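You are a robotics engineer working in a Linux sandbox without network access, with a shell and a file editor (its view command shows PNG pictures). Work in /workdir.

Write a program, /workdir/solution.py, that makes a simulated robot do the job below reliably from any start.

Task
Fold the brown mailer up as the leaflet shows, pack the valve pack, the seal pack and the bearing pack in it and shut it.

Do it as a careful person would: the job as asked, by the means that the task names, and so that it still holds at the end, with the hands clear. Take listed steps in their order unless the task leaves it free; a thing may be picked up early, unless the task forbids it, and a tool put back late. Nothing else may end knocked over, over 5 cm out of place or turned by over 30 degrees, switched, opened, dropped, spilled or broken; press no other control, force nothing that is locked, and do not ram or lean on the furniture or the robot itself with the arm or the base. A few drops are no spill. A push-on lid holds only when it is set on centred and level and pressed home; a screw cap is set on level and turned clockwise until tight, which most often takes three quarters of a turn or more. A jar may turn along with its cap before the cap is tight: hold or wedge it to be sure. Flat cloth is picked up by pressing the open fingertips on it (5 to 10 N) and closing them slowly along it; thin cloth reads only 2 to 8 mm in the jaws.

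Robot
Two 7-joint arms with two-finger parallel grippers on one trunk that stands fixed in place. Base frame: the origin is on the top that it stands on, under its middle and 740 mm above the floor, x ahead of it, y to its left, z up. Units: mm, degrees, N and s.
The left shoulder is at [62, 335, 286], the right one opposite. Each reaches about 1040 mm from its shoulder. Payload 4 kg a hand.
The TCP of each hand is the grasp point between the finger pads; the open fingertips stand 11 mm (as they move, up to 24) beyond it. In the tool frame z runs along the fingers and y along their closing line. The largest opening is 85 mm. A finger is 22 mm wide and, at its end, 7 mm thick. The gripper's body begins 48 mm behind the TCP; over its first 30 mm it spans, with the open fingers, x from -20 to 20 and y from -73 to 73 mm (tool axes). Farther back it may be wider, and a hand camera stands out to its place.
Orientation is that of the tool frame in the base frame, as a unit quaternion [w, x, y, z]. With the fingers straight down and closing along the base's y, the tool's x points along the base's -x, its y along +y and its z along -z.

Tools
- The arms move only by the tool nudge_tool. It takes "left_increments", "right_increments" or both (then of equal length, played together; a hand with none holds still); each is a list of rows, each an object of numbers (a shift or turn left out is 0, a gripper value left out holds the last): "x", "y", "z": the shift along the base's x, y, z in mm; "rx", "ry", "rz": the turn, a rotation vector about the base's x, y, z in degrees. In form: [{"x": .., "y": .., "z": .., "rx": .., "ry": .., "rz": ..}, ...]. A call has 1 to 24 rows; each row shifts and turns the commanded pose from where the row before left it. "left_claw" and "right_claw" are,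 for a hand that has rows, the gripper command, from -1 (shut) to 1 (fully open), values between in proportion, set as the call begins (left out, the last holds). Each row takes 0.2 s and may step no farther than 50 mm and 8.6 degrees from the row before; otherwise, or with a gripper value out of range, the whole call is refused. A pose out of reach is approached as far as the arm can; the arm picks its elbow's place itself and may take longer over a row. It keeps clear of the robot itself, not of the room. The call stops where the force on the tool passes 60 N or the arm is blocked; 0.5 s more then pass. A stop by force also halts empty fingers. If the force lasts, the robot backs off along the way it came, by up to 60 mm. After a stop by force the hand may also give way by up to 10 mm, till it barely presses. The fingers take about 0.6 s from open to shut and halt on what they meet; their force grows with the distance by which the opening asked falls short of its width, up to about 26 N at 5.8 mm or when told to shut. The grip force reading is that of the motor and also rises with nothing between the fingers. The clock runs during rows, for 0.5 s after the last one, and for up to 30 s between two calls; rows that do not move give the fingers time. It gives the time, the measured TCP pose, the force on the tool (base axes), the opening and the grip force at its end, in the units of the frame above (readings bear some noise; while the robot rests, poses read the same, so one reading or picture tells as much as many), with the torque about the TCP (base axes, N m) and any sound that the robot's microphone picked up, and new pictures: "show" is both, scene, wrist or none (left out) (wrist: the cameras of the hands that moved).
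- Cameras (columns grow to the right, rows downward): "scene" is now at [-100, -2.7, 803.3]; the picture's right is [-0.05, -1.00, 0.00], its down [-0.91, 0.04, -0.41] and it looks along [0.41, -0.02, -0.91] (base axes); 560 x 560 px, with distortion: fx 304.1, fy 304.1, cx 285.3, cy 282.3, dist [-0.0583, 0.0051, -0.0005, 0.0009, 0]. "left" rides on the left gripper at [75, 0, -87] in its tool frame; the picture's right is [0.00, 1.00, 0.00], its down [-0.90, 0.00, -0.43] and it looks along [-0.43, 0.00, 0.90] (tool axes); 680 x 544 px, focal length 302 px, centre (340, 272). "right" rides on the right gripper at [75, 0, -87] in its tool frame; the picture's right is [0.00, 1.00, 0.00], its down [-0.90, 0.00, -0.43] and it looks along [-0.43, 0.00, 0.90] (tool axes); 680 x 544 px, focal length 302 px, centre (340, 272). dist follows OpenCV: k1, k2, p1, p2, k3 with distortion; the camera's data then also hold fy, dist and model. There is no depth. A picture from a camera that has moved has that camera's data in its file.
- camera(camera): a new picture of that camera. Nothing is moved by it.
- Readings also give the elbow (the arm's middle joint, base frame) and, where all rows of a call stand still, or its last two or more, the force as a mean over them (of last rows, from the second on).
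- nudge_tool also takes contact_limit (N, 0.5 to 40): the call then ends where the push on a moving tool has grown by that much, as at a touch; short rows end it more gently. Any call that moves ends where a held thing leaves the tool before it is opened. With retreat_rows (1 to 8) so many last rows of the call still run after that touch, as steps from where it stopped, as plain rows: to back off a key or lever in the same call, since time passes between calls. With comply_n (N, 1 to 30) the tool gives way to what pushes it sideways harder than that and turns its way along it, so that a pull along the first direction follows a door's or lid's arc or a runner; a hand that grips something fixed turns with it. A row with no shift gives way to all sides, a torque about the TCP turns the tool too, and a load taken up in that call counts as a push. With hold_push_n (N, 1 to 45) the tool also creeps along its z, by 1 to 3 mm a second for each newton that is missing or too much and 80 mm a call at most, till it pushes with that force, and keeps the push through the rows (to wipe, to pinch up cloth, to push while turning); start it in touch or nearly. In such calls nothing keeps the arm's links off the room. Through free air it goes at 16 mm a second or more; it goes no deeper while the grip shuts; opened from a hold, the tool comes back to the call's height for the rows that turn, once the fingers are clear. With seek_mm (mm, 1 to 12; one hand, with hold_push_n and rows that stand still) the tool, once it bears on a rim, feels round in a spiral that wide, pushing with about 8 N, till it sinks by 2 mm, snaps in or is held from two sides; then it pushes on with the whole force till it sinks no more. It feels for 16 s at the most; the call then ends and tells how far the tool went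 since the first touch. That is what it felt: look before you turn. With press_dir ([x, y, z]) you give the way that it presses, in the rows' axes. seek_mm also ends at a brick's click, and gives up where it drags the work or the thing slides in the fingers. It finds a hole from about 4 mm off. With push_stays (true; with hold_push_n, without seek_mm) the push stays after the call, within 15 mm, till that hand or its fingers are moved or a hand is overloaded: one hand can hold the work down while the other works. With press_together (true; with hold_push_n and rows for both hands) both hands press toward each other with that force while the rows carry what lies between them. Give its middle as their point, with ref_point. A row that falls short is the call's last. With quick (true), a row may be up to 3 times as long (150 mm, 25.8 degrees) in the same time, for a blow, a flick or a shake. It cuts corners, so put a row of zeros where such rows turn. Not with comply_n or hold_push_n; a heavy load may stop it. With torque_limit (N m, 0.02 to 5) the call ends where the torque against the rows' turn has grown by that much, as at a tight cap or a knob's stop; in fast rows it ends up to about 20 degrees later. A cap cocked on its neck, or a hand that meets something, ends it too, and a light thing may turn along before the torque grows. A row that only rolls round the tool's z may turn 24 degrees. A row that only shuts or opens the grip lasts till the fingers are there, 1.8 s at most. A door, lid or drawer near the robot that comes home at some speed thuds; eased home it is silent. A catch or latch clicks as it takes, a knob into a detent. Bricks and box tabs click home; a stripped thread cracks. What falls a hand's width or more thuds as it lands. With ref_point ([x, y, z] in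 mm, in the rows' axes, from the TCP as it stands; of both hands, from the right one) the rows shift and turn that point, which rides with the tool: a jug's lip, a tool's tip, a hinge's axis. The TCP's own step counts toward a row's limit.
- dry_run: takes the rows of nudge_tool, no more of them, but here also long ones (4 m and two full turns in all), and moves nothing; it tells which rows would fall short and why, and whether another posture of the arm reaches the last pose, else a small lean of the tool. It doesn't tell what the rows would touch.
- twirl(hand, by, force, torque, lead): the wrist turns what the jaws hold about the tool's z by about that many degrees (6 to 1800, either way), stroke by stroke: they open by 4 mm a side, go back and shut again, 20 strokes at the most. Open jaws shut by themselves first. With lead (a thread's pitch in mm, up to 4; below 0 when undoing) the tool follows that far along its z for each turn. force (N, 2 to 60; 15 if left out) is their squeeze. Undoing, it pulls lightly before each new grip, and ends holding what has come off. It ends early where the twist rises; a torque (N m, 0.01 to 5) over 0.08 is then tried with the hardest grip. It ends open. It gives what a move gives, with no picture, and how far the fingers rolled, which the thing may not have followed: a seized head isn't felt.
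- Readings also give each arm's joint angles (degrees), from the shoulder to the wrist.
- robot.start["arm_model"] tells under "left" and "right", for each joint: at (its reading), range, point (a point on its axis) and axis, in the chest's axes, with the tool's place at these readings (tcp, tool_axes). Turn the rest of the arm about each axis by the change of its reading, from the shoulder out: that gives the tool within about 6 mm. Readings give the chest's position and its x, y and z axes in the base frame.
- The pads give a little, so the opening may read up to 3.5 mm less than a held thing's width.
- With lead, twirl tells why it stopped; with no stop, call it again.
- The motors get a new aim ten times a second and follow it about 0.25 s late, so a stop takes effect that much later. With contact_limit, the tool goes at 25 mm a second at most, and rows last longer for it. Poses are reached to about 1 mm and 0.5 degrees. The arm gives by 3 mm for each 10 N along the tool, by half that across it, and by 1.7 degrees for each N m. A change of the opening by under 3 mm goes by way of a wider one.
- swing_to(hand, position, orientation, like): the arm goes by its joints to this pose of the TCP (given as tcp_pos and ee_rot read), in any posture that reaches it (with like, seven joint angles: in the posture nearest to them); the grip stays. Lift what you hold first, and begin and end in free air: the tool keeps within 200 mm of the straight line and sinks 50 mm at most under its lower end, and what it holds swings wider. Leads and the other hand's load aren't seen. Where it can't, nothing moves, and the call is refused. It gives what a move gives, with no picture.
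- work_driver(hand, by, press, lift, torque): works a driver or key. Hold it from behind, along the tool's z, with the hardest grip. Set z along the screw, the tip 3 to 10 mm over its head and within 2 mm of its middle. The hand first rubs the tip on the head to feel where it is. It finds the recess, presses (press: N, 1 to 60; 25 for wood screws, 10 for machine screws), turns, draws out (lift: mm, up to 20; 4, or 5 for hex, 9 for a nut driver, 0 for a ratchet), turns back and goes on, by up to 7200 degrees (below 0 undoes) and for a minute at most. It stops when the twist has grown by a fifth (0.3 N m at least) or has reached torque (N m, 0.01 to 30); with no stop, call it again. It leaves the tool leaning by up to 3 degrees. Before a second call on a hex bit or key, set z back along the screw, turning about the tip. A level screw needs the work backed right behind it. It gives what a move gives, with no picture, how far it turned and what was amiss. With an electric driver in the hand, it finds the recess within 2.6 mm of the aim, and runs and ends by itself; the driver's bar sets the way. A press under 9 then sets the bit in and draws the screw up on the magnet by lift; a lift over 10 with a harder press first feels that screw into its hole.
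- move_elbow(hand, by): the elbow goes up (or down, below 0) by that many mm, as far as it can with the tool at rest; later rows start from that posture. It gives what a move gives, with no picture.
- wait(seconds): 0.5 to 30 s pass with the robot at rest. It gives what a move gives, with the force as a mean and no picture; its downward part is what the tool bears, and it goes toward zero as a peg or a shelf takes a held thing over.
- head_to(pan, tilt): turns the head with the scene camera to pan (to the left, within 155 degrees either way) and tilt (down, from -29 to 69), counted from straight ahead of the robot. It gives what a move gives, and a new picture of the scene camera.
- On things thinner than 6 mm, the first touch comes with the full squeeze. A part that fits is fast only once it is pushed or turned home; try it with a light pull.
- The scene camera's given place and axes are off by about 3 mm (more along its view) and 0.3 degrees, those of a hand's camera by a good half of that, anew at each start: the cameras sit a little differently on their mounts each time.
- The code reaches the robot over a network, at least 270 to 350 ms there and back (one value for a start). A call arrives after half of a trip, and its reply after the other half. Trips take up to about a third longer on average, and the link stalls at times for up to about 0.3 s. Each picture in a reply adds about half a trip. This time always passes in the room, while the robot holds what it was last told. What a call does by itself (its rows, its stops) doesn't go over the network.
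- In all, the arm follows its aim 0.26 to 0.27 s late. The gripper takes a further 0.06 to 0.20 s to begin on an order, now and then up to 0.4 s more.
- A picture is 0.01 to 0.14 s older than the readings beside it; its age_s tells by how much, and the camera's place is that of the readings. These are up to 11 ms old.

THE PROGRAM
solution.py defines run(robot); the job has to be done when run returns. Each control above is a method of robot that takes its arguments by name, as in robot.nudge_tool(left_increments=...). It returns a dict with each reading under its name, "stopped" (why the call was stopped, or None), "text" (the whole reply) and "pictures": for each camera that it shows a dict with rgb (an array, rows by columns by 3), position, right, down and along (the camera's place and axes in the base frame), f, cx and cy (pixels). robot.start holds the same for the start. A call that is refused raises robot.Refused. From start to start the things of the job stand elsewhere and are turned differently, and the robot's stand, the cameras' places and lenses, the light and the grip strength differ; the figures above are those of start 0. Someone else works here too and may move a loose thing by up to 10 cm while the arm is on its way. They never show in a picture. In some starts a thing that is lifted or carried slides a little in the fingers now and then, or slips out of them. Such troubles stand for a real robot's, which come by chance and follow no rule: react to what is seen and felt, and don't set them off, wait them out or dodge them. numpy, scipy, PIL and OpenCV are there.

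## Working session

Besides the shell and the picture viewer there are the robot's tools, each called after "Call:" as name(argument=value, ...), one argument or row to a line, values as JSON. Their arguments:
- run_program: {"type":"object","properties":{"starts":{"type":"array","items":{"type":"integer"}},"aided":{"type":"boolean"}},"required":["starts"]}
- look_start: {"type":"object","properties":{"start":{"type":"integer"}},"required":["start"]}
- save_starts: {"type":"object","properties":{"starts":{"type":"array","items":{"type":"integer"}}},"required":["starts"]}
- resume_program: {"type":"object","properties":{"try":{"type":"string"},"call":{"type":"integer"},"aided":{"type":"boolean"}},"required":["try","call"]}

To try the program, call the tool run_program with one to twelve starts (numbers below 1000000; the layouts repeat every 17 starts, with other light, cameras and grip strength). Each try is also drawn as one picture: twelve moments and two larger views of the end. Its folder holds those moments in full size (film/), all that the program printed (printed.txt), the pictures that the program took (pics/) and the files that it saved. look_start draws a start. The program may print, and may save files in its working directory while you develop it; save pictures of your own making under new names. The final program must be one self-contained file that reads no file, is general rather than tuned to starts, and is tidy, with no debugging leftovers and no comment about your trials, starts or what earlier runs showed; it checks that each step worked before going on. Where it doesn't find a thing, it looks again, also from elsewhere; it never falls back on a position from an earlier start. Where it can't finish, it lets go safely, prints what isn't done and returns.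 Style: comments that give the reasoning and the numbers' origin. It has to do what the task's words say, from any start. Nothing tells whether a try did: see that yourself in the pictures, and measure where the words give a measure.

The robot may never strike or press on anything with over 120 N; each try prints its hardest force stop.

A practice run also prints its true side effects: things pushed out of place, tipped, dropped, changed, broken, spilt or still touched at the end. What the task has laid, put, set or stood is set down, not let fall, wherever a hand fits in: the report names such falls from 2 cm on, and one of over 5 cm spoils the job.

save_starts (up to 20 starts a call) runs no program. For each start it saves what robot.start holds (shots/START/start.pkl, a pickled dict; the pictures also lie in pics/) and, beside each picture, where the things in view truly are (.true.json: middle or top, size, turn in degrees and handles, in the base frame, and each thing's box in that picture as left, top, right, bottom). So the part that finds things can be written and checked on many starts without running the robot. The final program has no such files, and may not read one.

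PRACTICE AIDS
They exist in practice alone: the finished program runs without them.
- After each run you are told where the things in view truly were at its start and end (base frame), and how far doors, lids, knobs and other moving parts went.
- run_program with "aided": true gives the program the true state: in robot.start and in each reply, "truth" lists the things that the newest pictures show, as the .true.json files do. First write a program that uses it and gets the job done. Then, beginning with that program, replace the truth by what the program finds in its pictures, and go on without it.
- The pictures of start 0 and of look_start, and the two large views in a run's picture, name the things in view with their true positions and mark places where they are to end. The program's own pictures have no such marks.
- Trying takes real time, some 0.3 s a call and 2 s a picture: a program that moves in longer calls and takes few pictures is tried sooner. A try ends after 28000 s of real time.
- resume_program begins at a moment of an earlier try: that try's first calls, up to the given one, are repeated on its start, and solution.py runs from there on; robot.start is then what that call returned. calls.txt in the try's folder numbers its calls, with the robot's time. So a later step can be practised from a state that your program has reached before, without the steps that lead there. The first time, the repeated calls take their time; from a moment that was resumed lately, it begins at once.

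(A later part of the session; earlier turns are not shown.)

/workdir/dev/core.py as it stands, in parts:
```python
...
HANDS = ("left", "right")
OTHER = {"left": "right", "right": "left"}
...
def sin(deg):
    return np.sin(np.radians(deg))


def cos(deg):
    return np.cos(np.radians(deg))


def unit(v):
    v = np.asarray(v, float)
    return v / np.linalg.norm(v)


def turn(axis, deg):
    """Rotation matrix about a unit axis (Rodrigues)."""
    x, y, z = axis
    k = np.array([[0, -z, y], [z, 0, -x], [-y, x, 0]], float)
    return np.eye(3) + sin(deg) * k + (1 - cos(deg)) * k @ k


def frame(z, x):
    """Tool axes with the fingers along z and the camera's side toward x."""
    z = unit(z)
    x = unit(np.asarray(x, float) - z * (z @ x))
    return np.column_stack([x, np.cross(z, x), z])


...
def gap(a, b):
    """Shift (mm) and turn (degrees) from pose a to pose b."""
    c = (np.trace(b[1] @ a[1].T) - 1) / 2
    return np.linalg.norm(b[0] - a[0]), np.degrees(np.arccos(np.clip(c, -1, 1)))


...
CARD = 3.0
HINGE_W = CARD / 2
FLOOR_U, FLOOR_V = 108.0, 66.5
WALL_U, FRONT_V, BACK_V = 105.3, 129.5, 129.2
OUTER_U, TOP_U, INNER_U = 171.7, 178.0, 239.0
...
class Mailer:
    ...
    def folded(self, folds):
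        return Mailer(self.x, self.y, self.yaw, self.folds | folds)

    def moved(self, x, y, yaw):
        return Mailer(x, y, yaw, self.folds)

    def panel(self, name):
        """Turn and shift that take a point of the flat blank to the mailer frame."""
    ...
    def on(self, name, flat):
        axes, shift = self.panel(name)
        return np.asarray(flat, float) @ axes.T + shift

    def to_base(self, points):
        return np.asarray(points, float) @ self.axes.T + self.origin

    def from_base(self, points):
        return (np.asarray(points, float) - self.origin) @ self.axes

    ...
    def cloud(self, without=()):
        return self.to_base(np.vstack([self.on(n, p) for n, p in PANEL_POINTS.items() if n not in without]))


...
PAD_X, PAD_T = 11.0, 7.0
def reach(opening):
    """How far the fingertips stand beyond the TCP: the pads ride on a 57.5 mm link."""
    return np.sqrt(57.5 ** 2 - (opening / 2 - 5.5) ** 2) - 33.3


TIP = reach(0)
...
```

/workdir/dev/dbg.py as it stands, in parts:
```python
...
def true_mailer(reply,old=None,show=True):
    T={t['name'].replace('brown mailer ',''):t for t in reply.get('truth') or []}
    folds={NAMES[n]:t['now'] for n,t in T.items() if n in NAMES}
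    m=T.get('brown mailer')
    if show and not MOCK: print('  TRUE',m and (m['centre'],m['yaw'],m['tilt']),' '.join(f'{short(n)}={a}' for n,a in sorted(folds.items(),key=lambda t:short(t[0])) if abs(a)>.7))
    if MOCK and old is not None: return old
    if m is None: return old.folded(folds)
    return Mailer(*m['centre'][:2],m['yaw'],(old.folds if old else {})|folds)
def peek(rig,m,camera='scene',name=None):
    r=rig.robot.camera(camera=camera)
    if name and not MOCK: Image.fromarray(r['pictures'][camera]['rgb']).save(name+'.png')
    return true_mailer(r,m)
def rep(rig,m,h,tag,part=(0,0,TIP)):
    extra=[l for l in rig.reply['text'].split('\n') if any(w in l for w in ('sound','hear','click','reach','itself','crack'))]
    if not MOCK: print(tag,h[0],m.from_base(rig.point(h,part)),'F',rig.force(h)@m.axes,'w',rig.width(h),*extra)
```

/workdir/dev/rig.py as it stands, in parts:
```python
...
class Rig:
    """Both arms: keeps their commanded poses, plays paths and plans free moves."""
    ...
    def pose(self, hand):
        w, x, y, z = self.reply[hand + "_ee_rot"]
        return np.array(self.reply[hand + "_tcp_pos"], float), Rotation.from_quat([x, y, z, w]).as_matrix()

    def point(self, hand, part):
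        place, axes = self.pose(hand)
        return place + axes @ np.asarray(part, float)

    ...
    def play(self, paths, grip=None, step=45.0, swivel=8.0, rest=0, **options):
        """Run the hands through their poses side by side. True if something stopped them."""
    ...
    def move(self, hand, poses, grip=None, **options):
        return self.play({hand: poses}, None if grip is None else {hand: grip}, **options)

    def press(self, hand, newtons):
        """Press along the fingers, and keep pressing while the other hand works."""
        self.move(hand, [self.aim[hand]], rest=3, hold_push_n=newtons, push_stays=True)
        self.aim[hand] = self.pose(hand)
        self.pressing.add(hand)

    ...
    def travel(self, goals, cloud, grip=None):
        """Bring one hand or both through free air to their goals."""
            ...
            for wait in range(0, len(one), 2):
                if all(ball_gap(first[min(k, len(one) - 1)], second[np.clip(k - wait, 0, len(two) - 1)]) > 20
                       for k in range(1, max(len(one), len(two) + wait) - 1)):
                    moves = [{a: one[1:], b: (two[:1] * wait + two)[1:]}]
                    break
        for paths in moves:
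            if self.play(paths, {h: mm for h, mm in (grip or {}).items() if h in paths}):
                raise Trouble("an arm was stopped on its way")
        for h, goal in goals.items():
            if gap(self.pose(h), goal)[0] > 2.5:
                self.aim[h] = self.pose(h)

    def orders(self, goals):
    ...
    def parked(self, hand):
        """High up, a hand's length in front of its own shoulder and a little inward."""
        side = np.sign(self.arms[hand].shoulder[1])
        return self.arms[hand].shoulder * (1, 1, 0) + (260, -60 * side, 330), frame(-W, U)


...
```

View /workdir/pics/a.png

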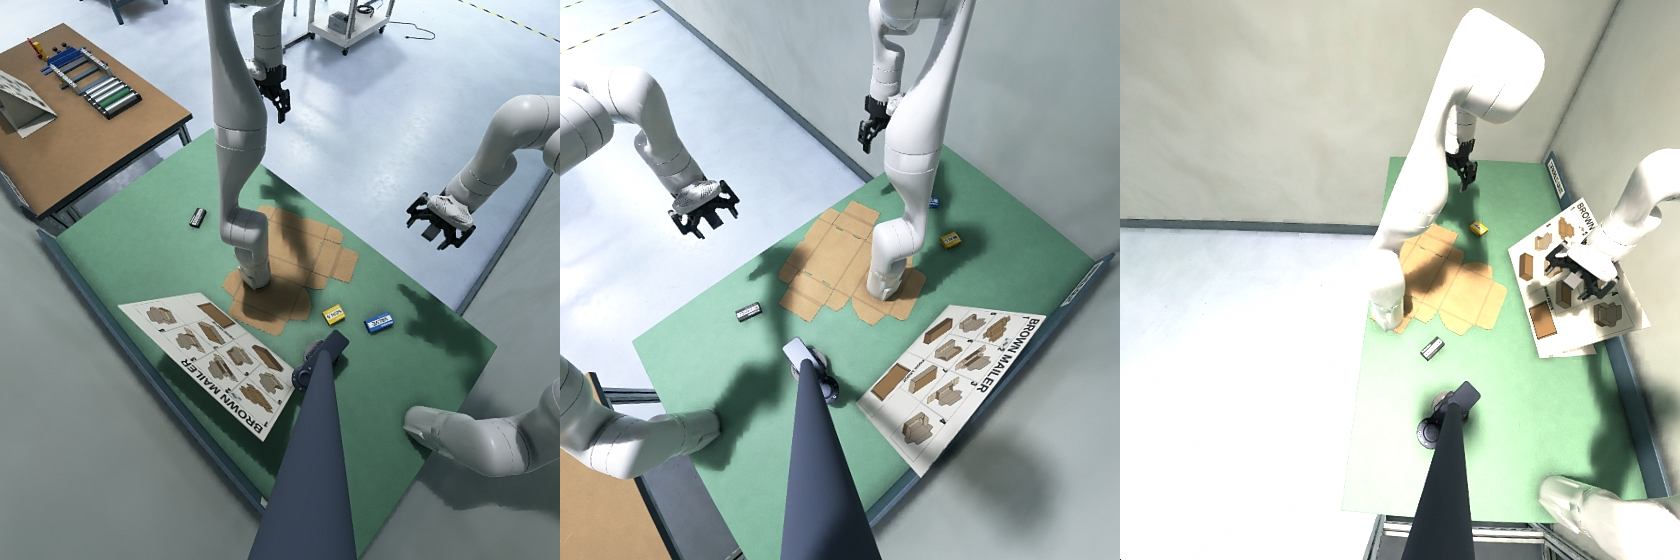

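```bash
cd /workdir && python3 - <<'E'
s=open('dev/rig.py').read()
s=s.replace('''        for h, goal in goals.items():
            if gap(self.pose(h), goal)[0] > 2.5:
                self.aim[h] = self.pose(h)
''','''        # In free air the reading is the truth: the next rows then make up for what the arm is off by.
        self.aim.update({h: self.pose(h) for h in goals})
''')
s=s.replace('''        self.move(hand, [self.aim[hand]], rest=3, hold_push_n=newtons, push_stays=True)''','''        self.move(hand, [self.aim[hand]], rest=4, hold_push_n=newtons, push_stays=True)''')
open('dev/rig.py','w').write(s)
E
cat > dev/e2.py <<'E'
END=np.array([0,0,TIP])
FINGERTIP=np.array([(x,s*y,z) for x in (-PAD_X,PAD_X) for s in (1,-1) for y,z in ((7.5,0),(13,-6))])
def lean(out=0,back=0,camera=-V): return turn(U,-back)@turn(V,out)@frame(-W,camera)
def against(box,panel,flat,axes,off=0):
    normal=-box.panel(panel)[0][:,2]
    depth=(FINGERTIP@axes.T@-normal).max()
    return box.pose(box.on(panel,(*flat,0))+(depth+off)*normal,axes,END)
def up(pose,mm): return pose[0]+mm*W,pose[1]
def hold(rig,m,h,pose,N=25):
    rig.move(h,[up(pose,2)]); rig.press(h,N); rep(rig,m,h,'hold')
def lift(rig,m,h,axes,part,panel,at,push,folds,angles):
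    at=np.array([*at,0.]); P=lambda p,w:m.pose((*p[:2],w),axes,part)
    rig.move(h,[P(at-6*push,5),P(at-6*push,1)]); rig.aim[h]=rig.pose(h)
    rig.move(h,[P(at-5*push,1),P(at+6*push,1)],contact_limit=3,step=2); rep(rig,m,h,'edge',part)
    at=at+((m.from_base(rig.point(h,part))-at)@push)*push
    path=[P(at-.5*push,-.5),P(at+3*push,-.5),P(at+3*push,-.5)]
    for a in angles:
        f=folds(a); e=m.folded(f).on(panel,at+3*push+HINGE_W*W); path.append(P(e,e[2]-2-sum(f.values())/12))
    return path
def front(rig,m,holder,h,u=30):
    A=lean(); part=(-PAD_X,0,TIP); H=m.pose((u,35,CARD),lean(0,5,-U if holder=='right' else U) if 0 else frame(-W,(-U if holder=='left' else U)),END)
    rig.travel({holder:up(H,40),h:m.pose((u,-FRONT_V-6,40),A,part)},m.cloud(),{'left':0,'right':0})
    hold(rig,m,holder,H)
    path=lift(rig,m,h,A,part,'front',(u,-FRONT_V),V,lambda a:{'front':a},(3,7,12,18,25,32,40))
    path+=[m.pose((u,v,w),A,part) for v,w in ((-100,40),(-80,45),(-60,50),(-115,50))]
    rig.move(h,path); rep(rig,m,h,'front',part)
    rig.play({k:[up(rig.aim[k],70)] for k in HANDS})
    return m.folded({'front':52})
def drag(rig,m,h,g,u=40):
    cam=-U if h=='left' else U
    def G(b,a,w=0): return b.pose(b.folded({'front':a}).on('front',(u,-FLOOR_V-28,HINGE_W))+w*W,turn(-U,a-90)@frame(-W,cam),END)
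    s=m.moved(*m.to_base((0,-10,0))[:2],m.yaw)
    rig.travel({h:G(s,90,50),OTHER[h]:rig.parked(OTHER[h])},m.cloud(),{h:85})
    rig.move(h,[G(s,90,0)]); rig.move(h,[G(s,90,0)],grip=0); rep(rig,s,h,'grip'); peek(rig,s)
    rig.move(h,[G(s,90,1),G(g,90,1)],step=25,swivel=5); rep(rig,g,h,'dragged'); peek(rig,g)
    rig.move(h,[G(g,a) for a in range(90,139,8)],rest=10); rep(rig,g,h,'over'); peek(rig,g)
    rig.move(h,[G(g,a) for a in range(130,80,-8)]); rig.move(h,[G(g,82),G(g,82),G(g,82,60)],grip=40)
    return peek(rig,g.folded({'front':76}))
def back(rig,m,holder,h,s=1):
    push=-unit((s*18,53.7,0)); A=frame(-W,-push); part=(-PAD_X,0,TIP); at=(s*111,246.8)
    H=m.pose((s*30,-45,CARD),lean(),END)
    A0=lean(-s*8,0,-push)
    rig.travel({holder:up(H,85),h:m.pose((*(at-6*push[:2]),40),A0,part)},m.cloud(),{'left':0,'right':0})
    hold(rig,m,holder,H)
    path=lift(rig,m,h,A0,part,('wing',s),at,push,lambda a:{'back':a,'lid':.7*a},(1,2.5,4.5,7,10,14,19,25,32))
    rig.move(h,path); rep(rig,m,h,'lifted',part); peek(rig,m,name='b1')
    B=lambda b:lean(0,b,V)
    path=[against(m.folded({'back':a,'lid':b}),'lid',(s*u,BACK_V+r),B(k)) for a,b,u,r,k in ((42,28,104,100,10),(52,32,85,80,22),(64,26,70,35,28))]
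    rig.move(h,path); rep(rig,m,h,'steep',part); peek(rig,m,name='b2')
    Wl=lambda a:against(m.folded({'back':a}),'back',(s*60,FLOOR_V+48),B(28))
    rig.move(h,[Wl(a) for a in (80,95,110,124,138)],rest=10); rep(rig,m,h,'over',part); peek(rig,m,name='b3')
    rig.move(h,[Wl(a) for a in (110,85,60)]); 
    p=rig.aim[h]; rig.play({h:[(p[0]+m.axes@(s*60,30,40),p[1])],holder:[up(rig.aim[holder],85)]})
    return peek(rig,m.folded({'back':76}),name='b4')
def holding(m,s): return m.pose((-s*45,-10,CARD),lean(),END)
def ears(rig,m,holder,h,s):
    A=lean(s*45)
    def sweep(name,k,angles): return [against(m.folded({(name,s):a}),(name,s),(s*(WALL_U+42),k*(FLOOR_V+22)),A) for a in angles]
    def beside(pose,du,dv=0,dw=0): return pose[0]+m.axes@(s*du,dv,dw),pose[1]
    H=holding(m,s); f=sweep('front ear',-1,[-15,*range(0,151,15)]); b=sweep('back ear',1,[-15,*range(0,151,15)])
    rig.travel({holder:up(H,85),h:beside(f[0],50,0,40)},m.cloud(),{'left':0,'right':0})
    hold(rig,m,holder,H)
    rig.move(h,f,rest=3); rep(rig,m,h,'front ear'); peek(rig,m)
    rig.move(h,[f[9],f[7],beside(f[7],70,0,10),beside(b[0],50,0,10)]+b,rest=3); rep(rig,m,h,'back ear'); peek(rig,m,name='ear')
    rig.move(h,[b[9],b[7],beside(b[7],80,-25,40)])
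    return peek(rig,m.folded({('front ear',s):80,('back ear',s):80}))
def side_folds(s,a,b): return {('outer',s):a,('top',s):b/2,('inner',s):b/2}
def outer(rig,m,h,s):
    A=lean(); part=np.array([0,0,TIP])+7.5*(A.T@(-s*U))
    rig.travel({h:m.pose((s*(INNER_U+6),0,40),A,part)},m.cloud(),{h:0})
    path=lift(rig,m,h,A,part,('inner',s),(s*INNER_U,0),-s*U,lambda a:side_folds(s,a,a),(1.5,3.5,6,9,13,18,24,30))
    rig.move(h,path); rep(rig,m,h,'lifted',part); peek(rig,m)
    path=[against(m.folded(side_folds(s,48,28)),('inner',s),(s*(TOP_U+28),0),lean(s*20))]
    path+=[against(m.folded(side_folds(s,a,20)),('outer',s),(s*(FLOOR_U+50),0),lean(s*40)) for a in (66,80,92)]
    rig.move(h,path,rest=2); rep(rig,m,h,'outer',part); peek(rig,m,name='outer')
    rig.move(h,[m.pose((s*200,0,60),lean(s*45),END)])
    return peek(rig,m.folded(side_folds(s,48,20)))
def roll(rig,m,h,s,D=44):
    tips=np.array([0,0,reach(D)]); A=lean(s*45); upper=tips+D/2*(A.T@unit((-s,0,1)))
    P=lambda u,w:m.pose((s*u,0,w),A,upper)
    def V_(phi,tilt=None):
        tilt=phi if tilt is None else tilt
        l=(D/2-3.15-1.5*cos(phi))/sin(phi); depth=l*cos(phi)-1.5*sin(phi)
        c=np.array([s*(FLOOR_U-3.15*cos(tilt)),0,65.2+3.15*sin(tilt)]); B=lean(s*tilt)
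        return m.pose(c+depth*B[:,2],B,tips)
    rig.travel({h:P(195,90)},m.cloud(),{h:D})
    rig.move(h,[P(160,95),P(130,98),P(112,95),P(98,88),P(86,78),V_(45)],step=20); rep(rig,m,h,'half',tips); peek(rig,m,name='r1')
    rig.move(h,[V_(p) for p in (38,32,27,23,20)]); rep(rig,m,h,'deep',tips); peek(rig,m,name='r2')
    rig.move(h,[V_(20,t) for t in (13,6,0)]); rep(rig,m,h,'upright',tips); peek(rig,m,name='r3')
    rig.move(h,[V_(20,0)],grip=0,rest=3); rep(rig,m,h,'pinch',tips); peek(rig,m)
    rig.move(h,[V_(20,0)]*2+[up(V_(20,0),70)],grip=40)
    return peek(rig,m.folded(side_folds(s,90,180)),name='r4')
def run(robot):
    rig=Rig(robot); m=true_mailer(robot.start)
    m=front(rig,m,'right','left')
    m=drag(rig,m,'left',m.moved(335,0,90))
    m=back(rig,m,'right','left')
    m=ears(rig,m,'right','left',1)
    rig.move('right',[up(rig.aim['right'],85)])
    m=ears(rig,m,'left','right',-1)
    m=outer(rig,m,'right',-1)
    m=roll(rig,m,'right',-1)
E
cat > dev/b.sh <<'E'
cd /workdir; cat dev/core.py dev/rig.py dev/dbg.py "$@" > solution.py
E
sh dev/b.sh dev/e2.py; python3 dev/mock.py 12
```

```text
!! MOCK call 7 {'arms': (-6,)}
!! MOCK call 9 {'arms': (-37,)}
!! MOCK call 10 {'arms': (-36,)}
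!! MOCK call 24 {'left post': (1,)}
!! MOCK call 25 {'left post': (1,)}
!! MOCK call 33 {'left': (-6, '[ 94.  21.   0. 148.  67.  31.  22.]')}Traceback (most recent call last):
  File "/workdir/dev/mock.py", line 60, in <module>
    m=Mock(int(n),ns); t=time.time(); ns['run'](m); print('start',n,'sim',round(m.t),'calls',m.calls,'pics',m.pics,'cpu',round(time.time()-t,1))
                                      ~~~~~~~~~^^^
  File "solution.py", line 591, in run
    m=ears(rig,m,'right','left',1)
  File "solution.py", line 554, in ears
    rig.travel({holder:up(H,85),h:beside(f[0],50,0,40)},m.cloud(),{'left':0,'right':0})
    ~~~~~~~~~~^^^^^^^^^^^^^^^^^^^^^^^^^^^^^^^^^^^^^^^^^^^^^^^^^^^^^^^^^^^^^^^^^^^^^^^^^
  File "solution.py", line 429, in travel
    raise Trouble("no free way for the arms")
Trouble: no free way for the arms
```

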